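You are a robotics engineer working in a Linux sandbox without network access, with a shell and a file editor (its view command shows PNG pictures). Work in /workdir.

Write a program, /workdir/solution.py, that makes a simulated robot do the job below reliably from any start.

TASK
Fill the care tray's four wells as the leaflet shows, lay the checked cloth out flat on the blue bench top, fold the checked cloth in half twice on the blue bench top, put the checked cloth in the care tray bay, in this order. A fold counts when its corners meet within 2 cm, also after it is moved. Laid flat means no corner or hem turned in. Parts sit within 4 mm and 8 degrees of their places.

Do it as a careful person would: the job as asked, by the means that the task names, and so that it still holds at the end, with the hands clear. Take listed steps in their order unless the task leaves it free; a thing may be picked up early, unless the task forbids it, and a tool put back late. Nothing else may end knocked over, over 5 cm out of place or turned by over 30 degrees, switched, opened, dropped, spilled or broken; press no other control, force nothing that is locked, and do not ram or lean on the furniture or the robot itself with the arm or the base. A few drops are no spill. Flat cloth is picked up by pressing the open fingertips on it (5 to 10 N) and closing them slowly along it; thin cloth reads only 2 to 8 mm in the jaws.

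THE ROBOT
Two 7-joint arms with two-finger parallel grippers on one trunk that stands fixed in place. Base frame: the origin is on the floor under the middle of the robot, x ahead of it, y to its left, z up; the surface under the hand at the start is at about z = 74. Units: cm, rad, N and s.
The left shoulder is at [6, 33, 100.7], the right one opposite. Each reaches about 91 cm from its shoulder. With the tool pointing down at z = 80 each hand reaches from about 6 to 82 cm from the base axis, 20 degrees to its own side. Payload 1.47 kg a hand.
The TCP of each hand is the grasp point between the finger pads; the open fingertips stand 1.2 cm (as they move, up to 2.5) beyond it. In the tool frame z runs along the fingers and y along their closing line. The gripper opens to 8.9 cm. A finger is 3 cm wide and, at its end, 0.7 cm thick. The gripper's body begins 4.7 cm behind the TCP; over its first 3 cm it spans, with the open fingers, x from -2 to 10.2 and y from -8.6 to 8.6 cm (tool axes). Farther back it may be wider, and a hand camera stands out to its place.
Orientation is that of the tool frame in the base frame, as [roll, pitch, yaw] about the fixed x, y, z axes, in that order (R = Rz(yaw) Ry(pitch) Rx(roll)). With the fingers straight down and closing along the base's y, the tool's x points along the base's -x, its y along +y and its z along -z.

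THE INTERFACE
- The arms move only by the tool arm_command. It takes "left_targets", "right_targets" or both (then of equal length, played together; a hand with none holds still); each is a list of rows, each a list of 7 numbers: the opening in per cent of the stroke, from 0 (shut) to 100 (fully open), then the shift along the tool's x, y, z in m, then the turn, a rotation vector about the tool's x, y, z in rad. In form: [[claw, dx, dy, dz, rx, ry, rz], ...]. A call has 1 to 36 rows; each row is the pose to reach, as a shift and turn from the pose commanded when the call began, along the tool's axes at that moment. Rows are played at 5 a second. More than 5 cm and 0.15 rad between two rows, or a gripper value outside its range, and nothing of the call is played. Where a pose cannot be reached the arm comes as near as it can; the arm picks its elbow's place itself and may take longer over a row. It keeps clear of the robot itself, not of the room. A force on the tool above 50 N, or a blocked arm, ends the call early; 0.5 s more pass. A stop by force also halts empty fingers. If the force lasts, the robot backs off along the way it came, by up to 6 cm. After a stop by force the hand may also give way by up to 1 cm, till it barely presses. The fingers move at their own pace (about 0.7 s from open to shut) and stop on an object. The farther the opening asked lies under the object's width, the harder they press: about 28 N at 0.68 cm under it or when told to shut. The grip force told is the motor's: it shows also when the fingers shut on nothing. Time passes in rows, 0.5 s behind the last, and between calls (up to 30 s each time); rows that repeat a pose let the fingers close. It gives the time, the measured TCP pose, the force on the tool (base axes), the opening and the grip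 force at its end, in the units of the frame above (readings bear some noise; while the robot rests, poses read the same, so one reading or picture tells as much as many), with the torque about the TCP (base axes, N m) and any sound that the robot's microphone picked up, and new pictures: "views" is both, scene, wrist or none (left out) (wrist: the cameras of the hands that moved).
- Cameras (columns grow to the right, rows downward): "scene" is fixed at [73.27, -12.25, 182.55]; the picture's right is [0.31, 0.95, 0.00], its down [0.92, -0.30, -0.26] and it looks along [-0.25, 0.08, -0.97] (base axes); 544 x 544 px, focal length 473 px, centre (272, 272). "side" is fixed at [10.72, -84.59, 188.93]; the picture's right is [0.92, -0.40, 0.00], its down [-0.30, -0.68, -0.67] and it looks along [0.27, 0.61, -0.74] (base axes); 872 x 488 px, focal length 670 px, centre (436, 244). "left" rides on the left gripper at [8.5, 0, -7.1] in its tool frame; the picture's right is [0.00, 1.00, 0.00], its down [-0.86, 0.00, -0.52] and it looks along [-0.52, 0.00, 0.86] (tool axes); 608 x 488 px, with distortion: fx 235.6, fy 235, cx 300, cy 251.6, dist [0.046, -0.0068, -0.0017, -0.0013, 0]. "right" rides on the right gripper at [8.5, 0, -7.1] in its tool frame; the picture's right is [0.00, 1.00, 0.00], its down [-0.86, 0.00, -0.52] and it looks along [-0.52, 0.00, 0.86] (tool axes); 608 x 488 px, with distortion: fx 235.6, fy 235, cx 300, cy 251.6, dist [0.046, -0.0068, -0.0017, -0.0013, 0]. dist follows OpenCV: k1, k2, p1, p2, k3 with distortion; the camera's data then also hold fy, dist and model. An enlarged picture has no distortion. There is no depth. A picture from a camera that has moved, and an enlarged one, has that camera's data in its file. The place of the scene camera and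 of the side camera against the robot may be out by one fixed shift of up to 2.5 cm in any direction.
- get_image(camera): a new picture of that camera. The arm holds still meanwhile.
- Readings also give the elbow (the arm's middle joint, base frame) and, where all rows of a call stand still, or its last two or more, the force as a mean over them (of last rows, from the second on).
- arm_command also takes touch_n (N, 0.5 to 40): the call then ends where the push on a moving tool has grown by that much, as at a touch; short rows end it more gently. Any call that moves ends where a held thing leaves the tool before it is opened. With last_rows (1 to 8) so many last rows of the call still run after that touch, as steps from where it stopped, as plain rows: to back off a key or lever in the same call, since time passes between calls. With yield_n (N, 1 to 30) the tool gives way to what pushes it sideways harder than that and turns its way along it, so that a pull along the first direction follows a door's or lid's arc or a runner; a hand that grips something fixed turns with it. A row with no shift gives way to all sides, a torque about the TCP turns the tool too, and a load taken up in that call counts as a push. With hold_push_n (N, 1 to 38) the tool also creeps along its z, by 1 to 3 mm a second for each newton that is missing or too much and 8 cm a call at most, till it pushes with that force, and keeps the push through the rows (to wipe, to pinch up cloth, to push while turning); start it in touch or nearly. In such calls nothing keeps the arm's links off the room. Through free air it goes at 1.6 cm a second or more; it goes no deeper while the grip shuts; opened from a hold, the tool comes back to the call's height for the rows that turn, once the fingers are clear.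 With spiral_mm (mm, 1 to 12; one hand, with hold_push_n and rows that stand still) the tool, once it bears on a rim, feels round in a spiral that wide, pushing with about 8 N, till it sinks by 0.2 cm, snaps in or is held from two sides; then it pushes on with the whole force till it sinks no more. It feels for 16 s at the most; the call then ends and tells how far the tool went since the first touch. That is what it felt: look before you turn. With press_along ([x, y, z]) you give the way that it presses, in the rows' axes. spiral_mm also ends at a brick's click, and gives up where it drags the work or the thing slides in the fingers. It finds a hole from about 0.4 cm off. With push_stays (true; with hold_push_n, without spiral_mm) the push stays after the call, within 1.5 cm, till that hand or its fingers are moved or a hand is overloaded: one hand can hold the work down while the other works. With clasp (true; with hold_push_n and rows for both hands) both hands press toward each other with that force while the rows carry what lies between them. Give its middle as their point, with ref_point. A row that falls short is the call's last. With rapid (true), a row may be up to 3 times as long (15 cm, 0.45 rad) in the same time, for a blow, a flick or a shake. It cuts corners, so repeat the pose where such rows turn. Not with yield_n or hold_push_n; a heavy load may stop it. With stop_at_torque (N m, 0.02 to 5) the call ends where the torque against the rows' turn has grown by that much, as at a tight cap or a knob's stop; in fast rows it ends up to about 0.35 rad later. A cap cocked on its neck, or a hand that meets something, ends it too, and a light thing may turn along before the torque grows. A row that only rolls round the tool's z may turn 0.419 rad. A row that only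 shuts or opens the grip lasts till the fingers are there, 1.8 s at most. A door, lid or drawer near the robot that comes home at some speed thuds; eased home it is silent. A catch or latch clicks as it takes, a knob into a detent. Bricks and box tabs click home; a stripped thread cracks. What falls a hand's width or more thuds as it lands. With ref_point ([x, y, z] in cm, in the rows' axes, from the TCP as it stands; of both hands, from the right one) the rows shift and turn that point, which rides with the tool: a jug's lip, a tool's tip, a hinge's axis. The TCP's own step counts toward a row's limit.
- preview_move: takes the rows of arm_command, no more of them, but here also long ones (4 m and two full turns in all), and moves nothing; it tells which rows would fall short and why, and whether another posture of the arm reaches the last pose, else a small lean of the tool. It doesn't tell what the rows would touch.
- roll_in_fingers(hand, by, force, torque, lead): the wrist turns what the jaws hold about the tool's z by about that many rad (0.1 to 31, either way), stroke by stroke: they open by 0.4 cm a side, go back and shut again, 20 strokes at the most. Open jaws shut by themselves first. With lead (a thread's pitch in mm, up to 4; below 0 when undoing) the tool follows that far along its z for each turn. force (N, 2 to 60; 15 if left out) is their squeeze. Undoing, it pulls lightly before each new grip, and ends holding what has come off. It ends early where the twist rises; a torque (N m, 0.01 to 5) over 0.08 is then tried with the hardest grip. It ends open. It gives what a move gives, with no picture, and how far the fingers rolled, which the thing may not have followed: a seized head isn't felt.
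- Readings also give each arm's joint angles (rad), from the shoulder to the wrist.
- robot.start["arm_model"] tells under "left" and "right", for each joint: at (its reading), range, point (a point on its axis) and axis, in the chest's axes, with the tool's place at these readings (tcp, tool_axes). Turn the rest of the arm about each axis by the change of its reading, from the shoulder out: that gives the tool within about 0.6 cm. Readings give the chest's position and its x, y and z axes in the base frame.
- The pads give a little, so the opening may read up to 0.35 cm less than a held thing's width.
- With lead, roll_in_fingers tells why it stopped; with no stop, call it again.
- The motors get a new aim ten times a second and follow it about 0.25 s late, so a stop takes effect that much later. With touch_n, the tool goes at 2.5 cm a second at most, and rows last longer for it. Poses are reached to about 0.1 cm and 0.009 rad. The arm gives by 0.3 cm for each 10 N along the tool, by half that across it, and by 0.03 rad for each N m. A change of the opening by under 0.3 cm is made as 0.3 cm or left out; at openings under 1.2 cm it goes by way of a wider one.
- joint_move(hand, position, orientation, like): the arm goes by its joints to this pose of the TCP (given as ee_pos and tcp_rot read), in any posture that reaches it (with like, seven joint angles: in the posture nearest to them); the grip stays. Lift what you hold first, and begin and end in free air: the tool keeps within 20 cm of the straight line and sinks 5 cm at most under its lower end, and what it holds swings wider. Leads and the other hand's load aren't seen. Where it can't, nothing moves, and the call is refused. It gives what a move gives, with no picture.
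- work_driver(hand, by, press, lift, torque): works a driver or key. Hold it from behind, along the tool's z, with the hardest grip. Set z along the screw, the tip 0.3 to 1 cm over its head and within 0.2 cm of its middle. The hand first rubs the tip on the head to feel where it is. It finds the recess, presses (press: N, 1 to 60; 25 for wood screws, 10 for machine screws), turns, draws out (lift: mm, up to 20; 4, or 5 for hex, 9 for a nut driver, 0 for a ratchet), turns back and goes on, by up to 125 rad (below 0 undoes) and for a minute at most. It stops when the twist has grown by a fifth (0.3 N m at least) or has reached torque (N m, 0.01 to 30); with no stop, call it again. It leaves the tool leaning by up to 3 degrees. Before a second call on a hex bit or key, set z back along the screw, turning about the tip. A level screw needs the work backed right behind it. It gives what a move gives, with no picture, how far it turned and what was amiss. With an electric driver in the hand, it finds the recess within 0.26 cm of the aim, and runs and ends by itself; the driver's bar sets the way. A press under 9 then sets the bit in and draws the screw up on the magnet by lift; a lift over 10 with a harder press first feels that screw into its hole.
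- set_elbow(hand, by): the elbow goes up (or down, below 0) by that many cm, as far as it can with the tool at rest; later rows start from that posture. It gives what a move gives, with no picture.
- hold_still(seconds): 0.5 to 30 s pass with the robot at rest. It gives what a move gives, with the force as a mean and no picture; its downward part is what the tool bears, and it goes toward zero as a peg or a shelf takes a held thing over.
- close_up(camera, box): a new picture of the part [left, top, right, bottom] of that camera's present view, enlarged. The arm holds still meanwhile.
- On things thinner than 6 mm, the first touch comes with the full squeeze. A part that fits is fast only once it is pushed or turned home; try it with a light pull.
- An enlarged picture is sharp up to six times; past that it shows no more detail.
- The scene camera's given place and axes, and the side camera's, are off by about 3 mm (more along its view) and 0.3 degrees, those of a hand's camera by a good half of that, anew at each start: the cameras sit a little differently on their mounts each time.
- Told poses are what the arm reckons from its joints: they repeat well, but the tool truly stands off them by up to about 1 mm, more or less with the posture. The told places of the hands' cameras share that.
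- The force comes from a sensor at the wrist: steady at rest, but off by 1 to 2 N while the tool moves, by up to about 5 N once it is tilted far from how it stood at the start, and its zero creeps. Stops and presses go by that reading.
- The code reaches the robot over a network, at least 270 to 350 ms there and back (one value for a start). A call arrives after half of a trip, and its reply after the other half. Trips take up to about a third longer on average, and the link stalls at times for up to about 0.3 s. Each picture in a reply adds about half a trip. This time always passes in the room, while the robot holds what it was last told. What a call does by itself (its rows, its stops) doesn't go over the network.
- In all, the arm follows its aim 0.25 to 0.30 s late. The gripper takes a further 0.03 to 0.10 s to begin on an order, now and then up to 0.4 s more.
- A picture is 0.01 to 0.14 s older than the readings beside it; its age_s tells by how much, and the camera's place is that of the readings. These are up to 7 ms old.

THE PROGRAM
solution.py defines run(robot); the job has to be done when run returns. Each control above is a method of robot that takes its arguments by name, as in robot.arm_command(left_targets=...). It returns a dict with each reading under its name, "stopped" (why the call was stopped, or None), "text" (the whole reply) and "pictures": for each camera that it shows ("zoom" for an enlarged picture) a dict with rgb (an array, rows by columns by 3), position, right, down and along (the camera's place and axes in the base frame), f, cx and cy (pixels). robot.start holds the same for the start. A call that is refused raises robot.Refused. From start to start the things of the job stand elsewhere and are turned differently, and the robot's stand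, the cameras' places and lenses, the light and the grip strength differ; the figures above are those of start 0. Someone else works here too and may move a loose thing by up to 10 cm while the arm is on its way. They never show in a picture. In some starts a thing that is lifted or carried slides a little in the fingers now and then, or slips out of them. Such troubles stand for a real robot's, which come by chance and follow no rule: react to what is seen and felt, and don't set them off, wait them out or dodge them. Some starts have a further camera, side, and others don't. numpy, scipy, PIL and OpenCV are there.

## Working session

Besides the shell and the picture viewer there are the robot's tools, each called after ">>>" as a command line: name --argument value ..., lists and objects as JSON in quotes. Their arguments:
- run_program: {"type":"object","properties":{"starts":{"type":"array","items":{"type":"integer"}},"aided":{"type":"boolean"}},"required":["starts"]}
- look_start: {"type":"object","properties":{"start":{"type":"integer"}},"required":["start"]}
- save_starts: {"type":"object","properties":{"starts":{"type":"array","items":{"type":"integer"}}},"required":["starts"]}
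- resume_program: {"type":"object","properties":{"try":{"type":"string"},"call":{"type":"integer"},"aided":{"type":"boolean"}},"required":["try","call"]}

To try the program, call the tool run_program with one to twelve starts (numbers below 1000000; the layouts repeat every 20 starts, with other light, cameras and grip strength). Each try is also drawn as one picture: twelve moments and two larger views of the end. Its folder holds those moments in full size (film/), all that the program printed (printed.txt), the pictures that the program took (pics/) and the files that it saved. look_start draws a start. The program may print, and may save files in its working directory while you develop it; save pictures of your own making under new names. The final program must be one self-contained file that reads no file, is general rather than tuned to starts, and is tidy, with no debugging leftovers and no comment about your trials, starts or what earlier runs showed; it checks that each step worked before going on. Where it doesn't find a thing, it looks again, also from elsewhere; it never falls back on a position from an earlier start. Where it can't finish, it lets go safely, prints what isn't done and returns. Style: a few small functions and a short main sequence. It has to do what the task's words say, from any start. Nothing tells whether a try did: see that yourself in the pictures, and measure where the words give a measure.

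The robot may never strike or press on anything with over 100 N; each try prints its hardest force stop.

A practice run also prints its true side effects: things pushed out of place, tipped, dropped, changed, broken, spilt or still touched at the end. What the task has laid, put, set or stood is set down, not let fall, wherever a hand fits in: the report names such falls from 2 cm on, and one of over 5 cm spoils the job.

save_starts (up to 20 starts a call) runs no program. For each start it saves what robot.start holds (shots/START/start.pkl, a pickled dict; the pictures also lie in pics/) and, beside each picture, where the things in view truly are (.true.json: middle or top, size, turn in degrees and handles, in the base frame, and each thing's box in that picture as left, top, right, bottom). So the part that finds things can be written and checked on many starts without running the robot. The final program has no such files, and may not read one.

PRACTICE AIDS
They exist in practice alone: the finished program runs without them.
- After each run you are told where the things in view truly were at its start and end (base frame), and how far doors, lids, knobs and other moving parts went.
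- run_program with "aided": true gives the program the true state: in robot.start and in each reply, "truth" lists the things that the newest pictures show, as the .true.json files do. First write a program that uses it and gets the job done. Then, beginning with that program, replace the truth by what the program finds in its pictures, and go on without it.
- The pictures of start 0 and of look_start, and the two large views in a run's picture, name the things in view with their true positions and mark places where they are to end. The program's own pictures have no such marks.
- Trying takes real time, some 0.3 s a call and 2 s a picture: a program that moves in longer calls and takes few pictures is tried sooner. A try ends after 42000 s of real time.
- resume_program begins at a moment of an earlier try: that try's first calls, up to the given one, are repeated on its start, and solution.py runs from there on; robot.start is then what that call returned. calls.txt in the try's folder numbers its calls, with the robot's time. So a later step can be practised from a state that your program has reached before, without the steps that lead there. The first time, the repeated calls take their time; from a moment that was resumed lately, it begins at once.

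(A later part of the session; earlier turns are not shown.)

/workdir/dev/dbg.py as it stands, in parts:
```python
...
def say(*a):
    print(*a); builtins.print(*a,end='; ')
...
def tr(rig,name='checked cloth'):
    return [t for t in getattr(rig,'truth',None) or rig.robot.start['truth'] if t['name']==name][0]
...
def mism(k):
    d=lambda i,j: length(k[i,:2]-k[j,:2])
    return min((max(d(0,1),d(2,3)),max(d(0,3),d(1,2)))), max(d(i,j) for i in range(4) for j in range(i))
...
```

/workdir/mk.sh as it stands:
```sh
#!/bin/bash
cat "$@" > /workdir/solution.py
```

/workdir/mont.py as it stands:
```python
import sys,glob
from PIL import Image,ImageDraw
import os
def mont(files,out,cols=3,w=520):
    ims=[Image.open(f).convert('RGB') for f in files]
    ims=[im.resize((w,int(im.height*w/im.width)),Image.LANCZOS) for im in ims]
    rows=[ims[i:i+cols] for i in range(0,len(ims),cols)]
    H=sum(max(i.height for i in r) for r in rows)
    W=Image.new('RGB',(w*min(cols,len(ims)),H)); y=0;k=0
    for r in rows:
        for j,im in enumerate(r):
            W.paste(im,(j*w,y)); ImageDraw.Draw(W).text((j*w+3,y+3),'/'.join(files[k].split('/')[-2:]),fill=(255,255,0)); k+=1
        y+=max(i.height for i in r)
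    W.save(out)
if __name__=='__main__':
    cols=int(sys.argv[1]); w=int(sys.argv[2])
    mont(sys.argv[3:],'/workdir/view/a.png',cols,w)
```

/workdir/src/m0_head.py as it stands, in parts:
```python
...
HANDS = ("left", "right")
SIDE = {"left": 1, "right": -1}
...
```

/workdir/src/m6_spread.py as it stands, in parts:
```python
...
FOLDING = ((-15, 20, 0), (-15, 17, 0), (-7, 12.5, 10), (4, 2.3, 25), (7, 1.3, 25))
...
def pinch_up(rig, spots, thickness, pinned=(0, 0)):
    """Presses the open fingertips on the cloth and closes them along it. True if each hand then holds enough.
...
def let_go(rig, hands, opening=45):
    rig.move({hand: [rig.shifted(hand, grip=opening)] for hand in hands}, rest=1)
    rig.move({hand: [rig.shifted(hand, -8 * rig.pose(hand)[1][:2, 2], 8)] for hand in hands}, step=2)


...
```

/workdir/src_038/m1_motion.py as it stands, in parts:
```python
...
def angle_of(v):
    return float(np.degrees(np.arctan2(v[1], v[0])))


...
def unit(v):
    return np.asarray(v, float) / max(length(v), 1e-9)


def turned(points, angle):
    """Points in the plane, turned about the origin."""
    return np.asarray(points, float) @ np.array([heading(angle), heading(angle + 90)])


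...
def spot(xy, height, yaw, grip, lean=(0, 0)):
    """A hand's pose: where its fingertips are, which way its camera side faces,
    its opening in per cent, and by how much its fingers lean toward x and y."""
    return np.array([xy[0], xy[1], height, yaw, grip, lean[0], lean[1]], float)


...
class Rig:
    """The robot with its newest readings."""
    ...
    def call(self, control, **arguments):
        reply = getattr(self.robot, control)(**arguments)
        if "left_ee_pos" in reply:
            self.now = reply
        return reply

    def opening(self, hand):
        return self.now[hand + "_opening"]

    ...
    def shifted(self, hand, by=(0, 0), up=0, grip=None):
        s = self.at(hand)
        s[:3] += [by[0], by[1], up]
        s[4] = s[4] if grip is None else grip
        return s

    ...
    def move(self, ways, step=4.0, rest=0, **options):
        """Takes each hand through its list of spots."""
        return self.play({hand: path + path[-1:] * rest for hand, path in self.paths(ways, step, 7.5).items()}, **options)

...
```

View /workdir/view/a.png

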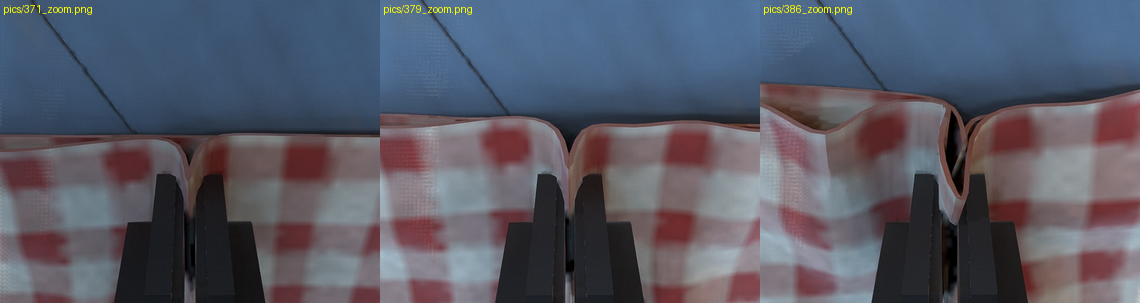

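```bash
cd /workdir && cat > dev/x3.py <<'EOF'
ROUNDS=10
def K(rig): return np.array(tr(rig)['own_corners'])
def peek(rig,h): rig.call('close_up',camera=h,box=[170,170,430,370])
def run(robot):
    rig=Rig(robot)
    k=K(rig); a=(k[0,:2]+k[3,:2])/2; b=(k[1,:2]+k[2,:2])/2; m=(a+b)/2; u=unit(a-b); inw=turned(u,-90); yaw=angle_of(-inw)
    S={'left':spot(m+1.9*inw,0.5,yaw,45),'right':spot(m+14.9*inw,0.5,yaw+180,59)}
    rig.move({'left':[S['left']+[*(-7*inw),16,0,0,0,0],S['left']+[*(-3*inw),5,0,0,0,0]],'right':[S['right']+[*(7*inw),16,0,0,0,0],S['right']+[0,0,5,0,0,0,0]]})
    pinch_up(rig,{'right':S['right']},0.3); peek(rig,'left'); say(rig.opening('right'),K(rig))
    rig.move({'right':[rig.shifted('right',up=1.5)]},rest=1); peek(rig,'left'); say(K(rig))
    pinch_up(rig,{'left':S['left']},0.3); peek(rig,'left'); say(rig.opening('left'),rig.now['left_finger_force'],K(rig))
    mid=np.array([48,4.]); w=6.5
    W=lambda h,a,z,t: spot(mid+[-a,SIDE[h]*w],z,90*SIDE[h],0,(t,0))
    rig.move({h:[np.r_[S[h][:2],4,S[h][3],0,0,0],np.r_[S[h][:2],20,S[h][3],0,0,0]]+[W(h,*p) for p in FOLDING[:2]] for h in HANDS},step=2.5,rest=3); say(K(rig))
    rig.move({h:[W(h,*p) for p in FOLDING[2:]] for h in HANDS},step=2); say(K(rig)); peek(rig,'left')
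    let_go(rig,HANDS,30); say(K(rig),mism(K(rig))); peek(rig,'left')
EOF
sed -i 's/^def K(rig).*/def K(rig): return np.array(tr(rig)["own_corners"])\nnp.set_printoptions(linewidth=200); _s=say\ndef say(*a): _s(*[x.tolist() if hasattr(x,"tolist") else x for x in a])/' dev/x3.py; ./mk.sh src/m[0-7]*.py dev/dbg.py dev/x3.py
```

```text
(no output)
```

>>> resume_program --try "039_start14" --call 317 --aided true

```text
start 14: the program ran to its end; ended at 813 s after 19 calls; force stops 0; side effects: none; picture: runs/044_start14/film.png
truly, at the start (base frame, cm): flax oil bottle middle [65.8, -35.6, 78.9], turned -26.0 degrees; wax tin middle [60.5, -18.3, 75.7], turned -52.0 degrees; scouring salt jar middle [64.8, -49.4, 77.5], turned 51.0 degrees; pot brush middle [66.2, -27.4, 77.5], turned -119.0 degrees; checked cloth middle [49.0, 21.6, 75.9], its own corners [[45.1, 26.1, 74.1], [38.6, 19.4, 75.3], [56.1, 23.6, 74.1], [57.4, 30.6, 74.2]], 24% lying open; blue bench top top [58.0, -5.0, 74.0], turned -90.0 degrees; care tray bay top [38.5, -38.0, 74.6], turned -90.0 degrees
truly, at the end (base frame, cm): flax oil bottle middle [52.5, -29.7, 80.3], turned 14.0 degrees; wax tin middle [52.6, -35.2, 77.1], turned 65.0 degrees; scouring salt jar middle [52.5, -40.8, 78.9], turned -147.0 degrees; pot brush middle [52.5, -46.0, 78.9], turned 11.0 degrees; checked cloth middle [48.1, 4.5, 74.4], its own corners [[56.3, 12.7, 74.9], [55.0, 12.1, 74.1], [56.4, 12.1, 74.1], [56.6, 12.4, 74.3]], 26% lying open; blue bench top top [58.0, -5.0, 74.0], turned -90.0 degrees; care tray bay top [38.5, -38.0, 74.6], turned -90.0 degrees; care tray middle [41.6, -38.0, 75.4], turned -90.0 degrees
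0.52 [[65.7, 1.4, 74.6], [37.1, 17.6, 74.3], [36.9, 17.8, 74.1], [65.7, 1.3, 74.1]]; [[65.6, 1.4, 74.6], [37.1, 17.6, 74.3], [36.9, 17.8, 74.1], [65.5, 1.3, 74.1]]; 0.63 10.2 [[65.1, 2.9, 74.4], [39.0, 17.8, 74.3], [38.8, 18.0, 74.1], [65.1, 2.8, 74.1]]; [[63.5, 12.5, 76.0], [60.6, 11.6, 75.8], [60.6, 11.8, 75.4], [61.8, 12.0, 75.3]]; [[56.2, 12.7, 74.9], [55.0, 12.1, 74.1], [56.4, 12.1, 74.2], [56.6, 12.4, 74.3]]; [[56.3, 12.7, 74.9], [55.0, 12.1, 74.1], [56.4, 12.1, 74.1], [56.6, 12.4, 74.3]] (1.3999999999999986, 1.6278820596099721);
```

```bash
cd /workdir; python mont.py 5 380 $(ls runs/044_start14/pics/*zoom.png | tail -5)
```

```text
(no output)
```

View /workdir/view/a.png

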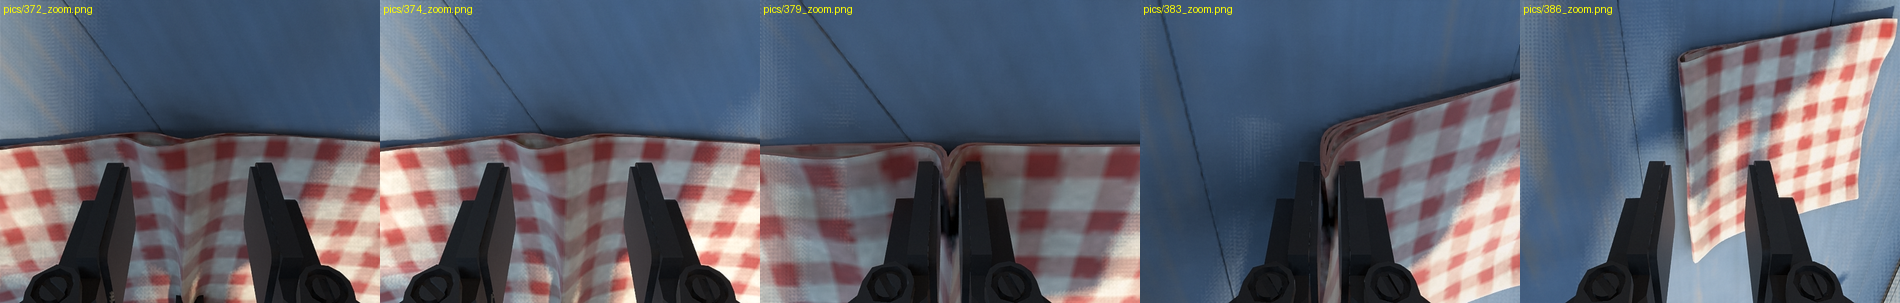

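```bash
cd /workdir; wc -l src/*.py dev/dbg.py dev/r.py; cat src/m0_head.py src/m1_motion.py src/m2_view.py
```

```text
   36 src/m0_head.py
  194 src/m1_motion.py
  105 src/m2_view.py
  215 src/m3_find.py
  248 src/m4_fill.py
  130 src/m5_cloth.py
  316 src/m6_spread.py
  109 src/m7_fold.py
   48 dev/dbg.py
    1 dev/r.py
 1402 total
"""Fill the care tray, spread the checked cloth, fold it twice and lay it in the tray's bay.

Lengths are in cm, angles in degrees, heights are counted from the bench top.
"""
from collections import namedtuple
from itertools import chain, combinations, product

import cv2
import numpy as np
from scipy import ndimage, optimize
from scipy.spatial.transform import Rotation

DEBUG = True
BENCH_Z = 74.0
HANDS = ("left", "right")
SIDE = {"left": 1, "right": -1}
SHOULDER = {"left": np.array([6.0, 33.0, 100.7]), "right": np.array([6.0, -33.0, 100.7])}
FINGERTIP = 2.5      # how far the fingertips stand beyond the TCP
STROKE = 8.88        # the jaws' full opening
LENS = np.array([8.5, 0, -7.0])      # a hand's camera in the tool frame, and its axes
LENS_AXES = np.array([[0, 1, 0], [-0.856, 0, -0.517], [-0.517, 0, 0.856]])

TRAY = np.array([14.6, 11.55])       # half its length and width
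RIM, WELL_FLOOR, BAY_FLOOR = 2.8, 1.4, 0.6
BAY, BAY_HALF = np.array([-3.05, 0]), 10.75      # in the tray's frame, like the wells and the block they are in
BLOCK, BLOCK_HALF = np.array([11.2, 0]), np.array([3.4, 11.55])

# The parts in the leaflet's order. Body is the height of the widest stretch, hold that of the fingertips
# in a grasp; rounds are the circles (height, radius) that show from above, the uppermost first.
Part = namedtuple("Part", "name radius height body hold rounds well")
PARTS = (Part("flax oil bottle", 1.8, 9.9, 6.2, 3.6, ((9.8, 1.05), (6.0, 1.8)), (10.9, 8.25)),
         Part("wax tin", 2.5, 3.4, 3.4, 1.5, ((3.3, 2.47), (3.4, 1.9)), (10.9, 2.7)),
         Part("scouring salt jar", 1.95, 7.0, 7.0, 3.0, ((6.9, 1.9),), (10.9, -2.95)),
         Part("pot brush", 2.2, 7.1, 3.5, 1.6, ((6.5, 1.63), (3.5, 2.2)), (10.9, -8.15)))
BOTTLE, TIN, JAR, BRUSH = PARTS
PLAY = 0.1                           # between a part and the wall of its well


class Trouble(Exception):
    """A step cannot be finished."""


# ---------------------------------------------------------------- geometry

def heading(angle):
    return np.array([np.cos(np.radians(angle)), np.sin(np.radians(angle))])


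def angle_of(v):
    return float(np.degrees(np.arctan2(v[1], v[0])))


def wrap(angle, period=360):
    return (angle + period / 2) % period - period / 2


def length(v):
    return float(np.linalg.norm(v))


def unit(v):
    return np.asarray(v, float) / max(length(v), 1e-9)


def turned(points, angle):
    """Points in the plane, turned about the origin."""
    return np.asarray(points, float) @ np.array([heading(angle), heading(angle + 90)])


def bearing(hand, xy):
    """The direction in which a place lies from a hand's shoulder."""
    return angle_of(np.asarray(xy[:2]) - SHOULDER[hand][:2])


def spot(xy, height, yaw, grip, lean=(0, 0)):
    """A hand's pose: where its fingertips are, which way its camera side faces,
    its opening in per cent, and by how much its fingers lean toward x and y."""
    return np.array([xy[0], xy[1], height, yaw, grip, lean[0], lean[1]], float)


def tool_pose(s):
    """The TCP's position and axes at a spot."""
    upright = Rotation.from_euler("xyz", [180, 0, s[3]], degrees=True)
    axes = (Rotation.from_rotvec([s[6], -s[5], 0], degrees=True) * upright).as_matrix()
    return np.array([s[0], s[1], BENCH_Z + s[2]]) - FINGERTIP * axes[:, 2], axes


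def reach_left(hand, s, shifts=np.zeros((1, 2))):
    """How much of the arm's reach is to spare at a spot, for each of some shifts of it."""
    position, axes = tool_pose(s)
    arm = position + np.c_[shifts, np.zeros(len(shifts))] - 24.7 * axes[:, 2] - SHOULDER[hand]
    sideways = arm - np.outer(arm @ axes[:, 2], axes[:, 2])
    return 62.5 - np.linalg.norm(arm - 7.6 * sideways / np.linalg.norm(sideways, axis=1, keepdims=True), axis=1)


def reaching(hand, s):
    """The spot with its fingers leaning outward as far as the arm's reach needs."""
    s = s.copy()
    for _ in range(50):
        if reach_left(hand, s)[0] > 0:
            break
        s[5:] += heading(bearing(hand, s))
    return s


def posture(model, chest, position, axes):
    """Joint angles that reach a pose with the elbow up."""
    points = np.array(model["point"]) + chest
    joints = np.array(model["axis"])
    aim = np.radians(angle_of(position - points[0]))
    turn = wrap(np.arctan2(axes[1, 0], axes[0, 0]) - aim, 2 * np.pi)
    low, high = np.array(model["range"]).T + [[0.05], [-0.05]]

    def miss(q):
        tcp = np.array(model["tcp"]) + chest
        tool = np.array(model["tool_axes"]).T
        for i in reversed(range(7)):
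            step = Rotation.from_rotvec(joints[i] * (q[i] - model["at"][i])).as_matrix()
            tcp, tool = points[i] + step @ (tcp - points[i]), step @ tool
        return np.r_[(tcp - position) / 30, Rotation.from_matrix(tool @ axes.T).as_rotvec(), 0.02 * q[2]]

    guess = np.array([aim, 0, 0, 1.6, 0, 1.5, -turn]) * [joints[0, 2], 1, 1, 1, 1, 1, joints[0, 2]]
    return optimize.least_squares(miss, np.clip(guess, low, high), bounds=(low, high)).x


# ---------------------------------------------------------------- moving

class Rig:
    """The robot with its newest readings."""

    def __init__(self, robot):
        self.robot = robot
        self.now = robot.start
        self.lens_error = {h: np.zeros(3) for h in HANDS}
        self.grip = {h: round(100 * min(1, self.opening(h) / STROKE)) * (self.opening(h) > 1.2) for h in HANDS}

    def call(self, control, **arguments):
        reply = getattr(self.robot, control)(**arguments)
        if "left_ee_pos" in reply:
            self.now = reply
        return reply

    def opening(self, hand):
        return self.now[hand + "_opening"]

    def force(self, hand):
        return np.array(self.now[hand + "_force"])

    def pose(self, hand):
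        axes = Rotation.from_euler("xyz", self.now[hand + "_tcp_rot"]).as_matrix()
        return np.array(self.now[hand + "_ee_pos"], float), axes

    def at(self, hand):
        """The hand's present spot; its yaw tells how far the wrist is wound up."""
        position, axes = self.pose(hand)
        tip = position + FINGERTIP * axes[:, 2]
        lean = unit(axes[:2, 2]) * np.degrees(np.arccos(np.clip(-axes[2, 2], -1, 1)))
        yaw = angle_of(Rotation.from_rotvec([-lean[1], lean[0], 0], degrees=True).apply(axes[:, 0]))
        wound = bearing(hand, tip) + SIDE[hand] * np.degrees(self.now[hand + "_joint angles"][6])
        return spot(tip, tip[2] - BENCH_Z, wound + wrap(yaw - wound), self.grip[hand], lean)

    def shifted(self, hand, by=(0, 0), up=0, grip=None):
        s = self.at(hand)
        s[:3] += [by[0], by[1], up]
        s[4] = s[4] if grip is None else grip
        return s

    def rows(self, paths):
        """Paths of spots as the robot takes them: as shifts and turns from where each hand is."""
        rows = {}
        for hand, path in paths.items():
            origin, frame = self.pose(hand)
            rows[hand + "_targets"] = [
                [float(grip), *(frame.T @ (position - origin) / 100).tolist(),
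                 *Rotation.from_matrix(frame.T @ axes).as_rotvec().tolist()]
                for grip, position, axes in ((s[4], *tool_pose(s)) for s in path)]
        return rows

    def play(self, paths, **options):
        """Plays one spot a row. True if every hand got to its last one."""
        for first in range(0, len(next(iter(paths.values()))), 36):
            piece = {hand: path[first:first + 36] for hand, path in paths.items()}
            self.grip.update({hand: path[-1][4] for hand, path in piece.items()})
            if self.call("arm_command", **self.rows(piece), **options)["stopped"]:
                return False
            if "hold_push_n" not in options and any(
                    length(self.pose(hand)[0] - tool_pose(path[-1])[0]) > 0.8 for hand, path in piece.items()):
                return False
        return True

    def paths(self, ways, step, turn):
        """Fills in between each hand's spots, keeping the hands in step with each other."""
        last = {hand: self.at(hand) for hand in ways}
        paths = {hand: [] for hand in ways}
        for targets in zip(*ways.values()):
            goal = {hand: reaching(hand, s) for hand, s in zip(ways, targets)}
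            count = 1
            for hand, s in goal.items():
                s[3] = bearing(hand, s) + wrap(s[3] - bearing(hand, s))
                change = s - last[hand]
                count = max(count, length(change[:3]) / step, (abs(change[3]) + length(change[5:])) / turn)
            shares = np.linspace(0, 1, int(np.ceil(count)) + 1)[1:]
            for hand, s in goal.items():
                paths[hand] += [last[hand] + share * (s - last[hand]) for share in shares]
            last = goal
        return paths

    def move(self, ways, step=4.0, rest=0, **options):
        """Takes each hand through its list of spots."""
        return self.play({hand: path + path[-1:] * rest for hand, path in self.paths(ways, step, 7.5).items()}, **options)

    def can_move(self, ways):
        try:
            reply = self.call("preview_move", **self.rows(self.paths(ways, 40, 60)))
        except self.robot.Refused as e:
            if DEBUG: print('   preview refused', str(e)[:150])
            return False
        if DEBUG: print('   preview', reply['text'][:260].replace('\n', ' '))
        return not any("short" in name for name in reply)

    def swing(self, hand, s):
        """Takes a hand to a spot by its joints, which also brings the elbow back up."""
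        position, axes = tool_pose(reaching(hand, s))
        like = posture(self.robot.start["arm_model"][hand], np.array(self.now["chest position"]), position, axes)
        try:
            self.call("joint_move", hand=hand, position=position.tolist(), like=like.tolist(),
                      orientation=Rotation.from_matrix(axes).as_euler("xyz").tolist())
        except self.robot.Refused:
            return False
        return self.grip[hand] == s[4] or self.move({hand: [s]})


# ---------------------------------------------------------------- looking

def tints(rgb):
    red, green, blue = np.moveaxis(np.log(rgb + 6), -1, 0)
    return np.stack([red - blue, green - (red + blue) / 2, (red + green + blue) / 3], axis=-1)


def ramp(values, low, high):
    """Rises from 0 at low to 1 at high."""
    return np.clip((values - low) / (high - low), 0, 1)


class View:
    """An enlarged picture together with its camera."""

    def __init__(self, picture, shift=(0, 0, 0)):
        self.rgb = picture["rgb"].astype(np.float32)
        self.eye = np.array(picture["position"]) - [0, 0, BENCH_Z] + shift
        self.axes = np.array([picture[name] for name in ("right", "down", "along")])
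        self.focus, self.middle = picture["f"], np.array([picture["cx"], picture["cy"]])
        seen = tints(self.rgb[::4, ::4]).reshape(-1, 3)
        blue = seen[(seen[:, 0] < -0.03) & (np.abs(seen[:, 1]) < 0.09) & (seen[:, 2] > 3.3)]
        self.bench = np.median(blue if len(blue) else seen, axis=0)

    def colours(self, xy, height):
        """The colours seen at a grid of places; black where the picture ends."""
        points = np.concatenate([xy, np.broadcast_to(height, xy.shape[:2])[..., None]], axis=2)
        local = (points - self.eye) @ self.axes.T
        pixels = self.middle + self.focus * local[..., :2] / np.maximum(local[..., 2:], 1e-3) - 0.5
        return cv2.remap(self.rgb, pixels.astype(np.float32), None, cv2.INTER_LINEAR)

    def tints(self, xy, height):
        """Warmth, greenness and lightness at a grid of places, each against the bench's."""
        return np.moveaxis(tints(self.colours(xy, height)) - self.bench, 2, 0)


def grid(centre, reach, cell):
    """A square grid of places round a centre: rows run along x, columns along y."""
    line = cell * np.arange(-round(reach / cell), round(reach / cell) + 1)
    return np.stack(np.meshgrid(line, line, indexing="ij"), axis=2) + centre


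def cell_of(places):
    return places[1, 0, 0] - places[0, 0, 0]


def snapshot(rig, hand, centre, reach, height=0):
    """An enlarged picture of a round patch, from where the hand is."""
    position, axes = rig.pose(hand)
    rim = np.array([[*(centre + reach * heading(a)), BENCH_Z + height] for a in range(0, 360, 15)])
    local = ((rim - position) @ axes - LENS) @ LENS_AXES.T
    lens = rig.robot.start["pictures"][hand]
    pixels = [lens["cx"], lens["cy"]] + lens["f"] * local[:, :2] / np.maximum(local[:, 2:], 1)
    size = np.array(lens["rgb"].shape[1::-1])
    box = np.r_[np.clip(pixels.min(0), 0, size - 40), np.clip(pixels.max(0), 40, size)]
    picture = rig.call("close_up", camera=hand, box=box.astype(int).tolist())["pictures"]["zoom"]
    return View(picture, axes @ rig.lens_error[hand])


def vantage(xy, height, yaw, grip, tilt=0):
    """The spot that puts a hand's camera straight over a place; a tilt turns it to face down."""
    s = spot(xy, height, yaw, grip, tilt * heading(yaw))
    position, axes = tool_pose(s)
    s[:2] += xy - (position + axes @ LENS)[:2]
    return s


def circle(radius, centre=(0, 0)):
    """An outline as rows of a point and the normal there."""
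    return np.array([[*(centre + radius * heading(a)), *heading(a)] for a in np.arange(0, 360, 1.0)])


def oblong(half, centre=(0, 0)):
    return np.array([[*(centre + half * (n + along * n[::-1])), *n] for n in np.array([[1, 0], [0, 1], [-1, 0], [0, -1]])
                     for along in np.linspace(-1, 1, 250)])


def edge_match(view, outline, height, places, turn=0):
    """For each place of a grid, the share of an outline, laid round it, that runs along edges in the picture."""
    outline = turned(outline.reshape(-1, 2), turn).reshape(-1, 4)
    cell = cell_of(places)
    margin = int(np.abs(outline[:, :2]).max() / cell) + 4
    wider = grid(places.mean((0, 1)), (len(places) // 2 + margin) * cell, cell)
    tones = np.log(cv2.GaussianBlur(view.colours(wider, height), (0, 0), 1) + 6)
    tones += 1.5 * (tones - tones.mean(2, keepdims=True))
    gx, gy = np.gradient(tones, axis=(0, 1))
    tensor = np.stack([gx * gx, gx * gy, gy * gy]).mean(3)
    tensor /= tensor[0] + tensor[2] + 0.04 ** 2
    nx, ny = outline[:, 2:].T
    rows, columns = np.round(outline[:, :2].T / cell).astype(int) + margin
    score = 0
    for layer, weights in zip(tensor, (nx * nx - ny * ny, 4 * nx * ny, ny * ny - nx * nx)):
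        kernel = np.zeros((2 * margin + 1,) * 2, np.float32)
        np.add.at(kernel, (rows, columns), weights / len(outline))
        score = score + cv2.matchTemplate(layer, kernel, cv2.TM_CCORR)
    return score


def peak(score, places):
    """The best place, as the middle of the top of the score's highest hill, and its score."""
    best = np.unravel_index(np.argmax(score), score.shape)
    hills = ndimage.label(score >= score[best] - 0.1 * abs(score[best]))[0]
    return places[hills == hills[best]].mean(0), float(score[best])
```

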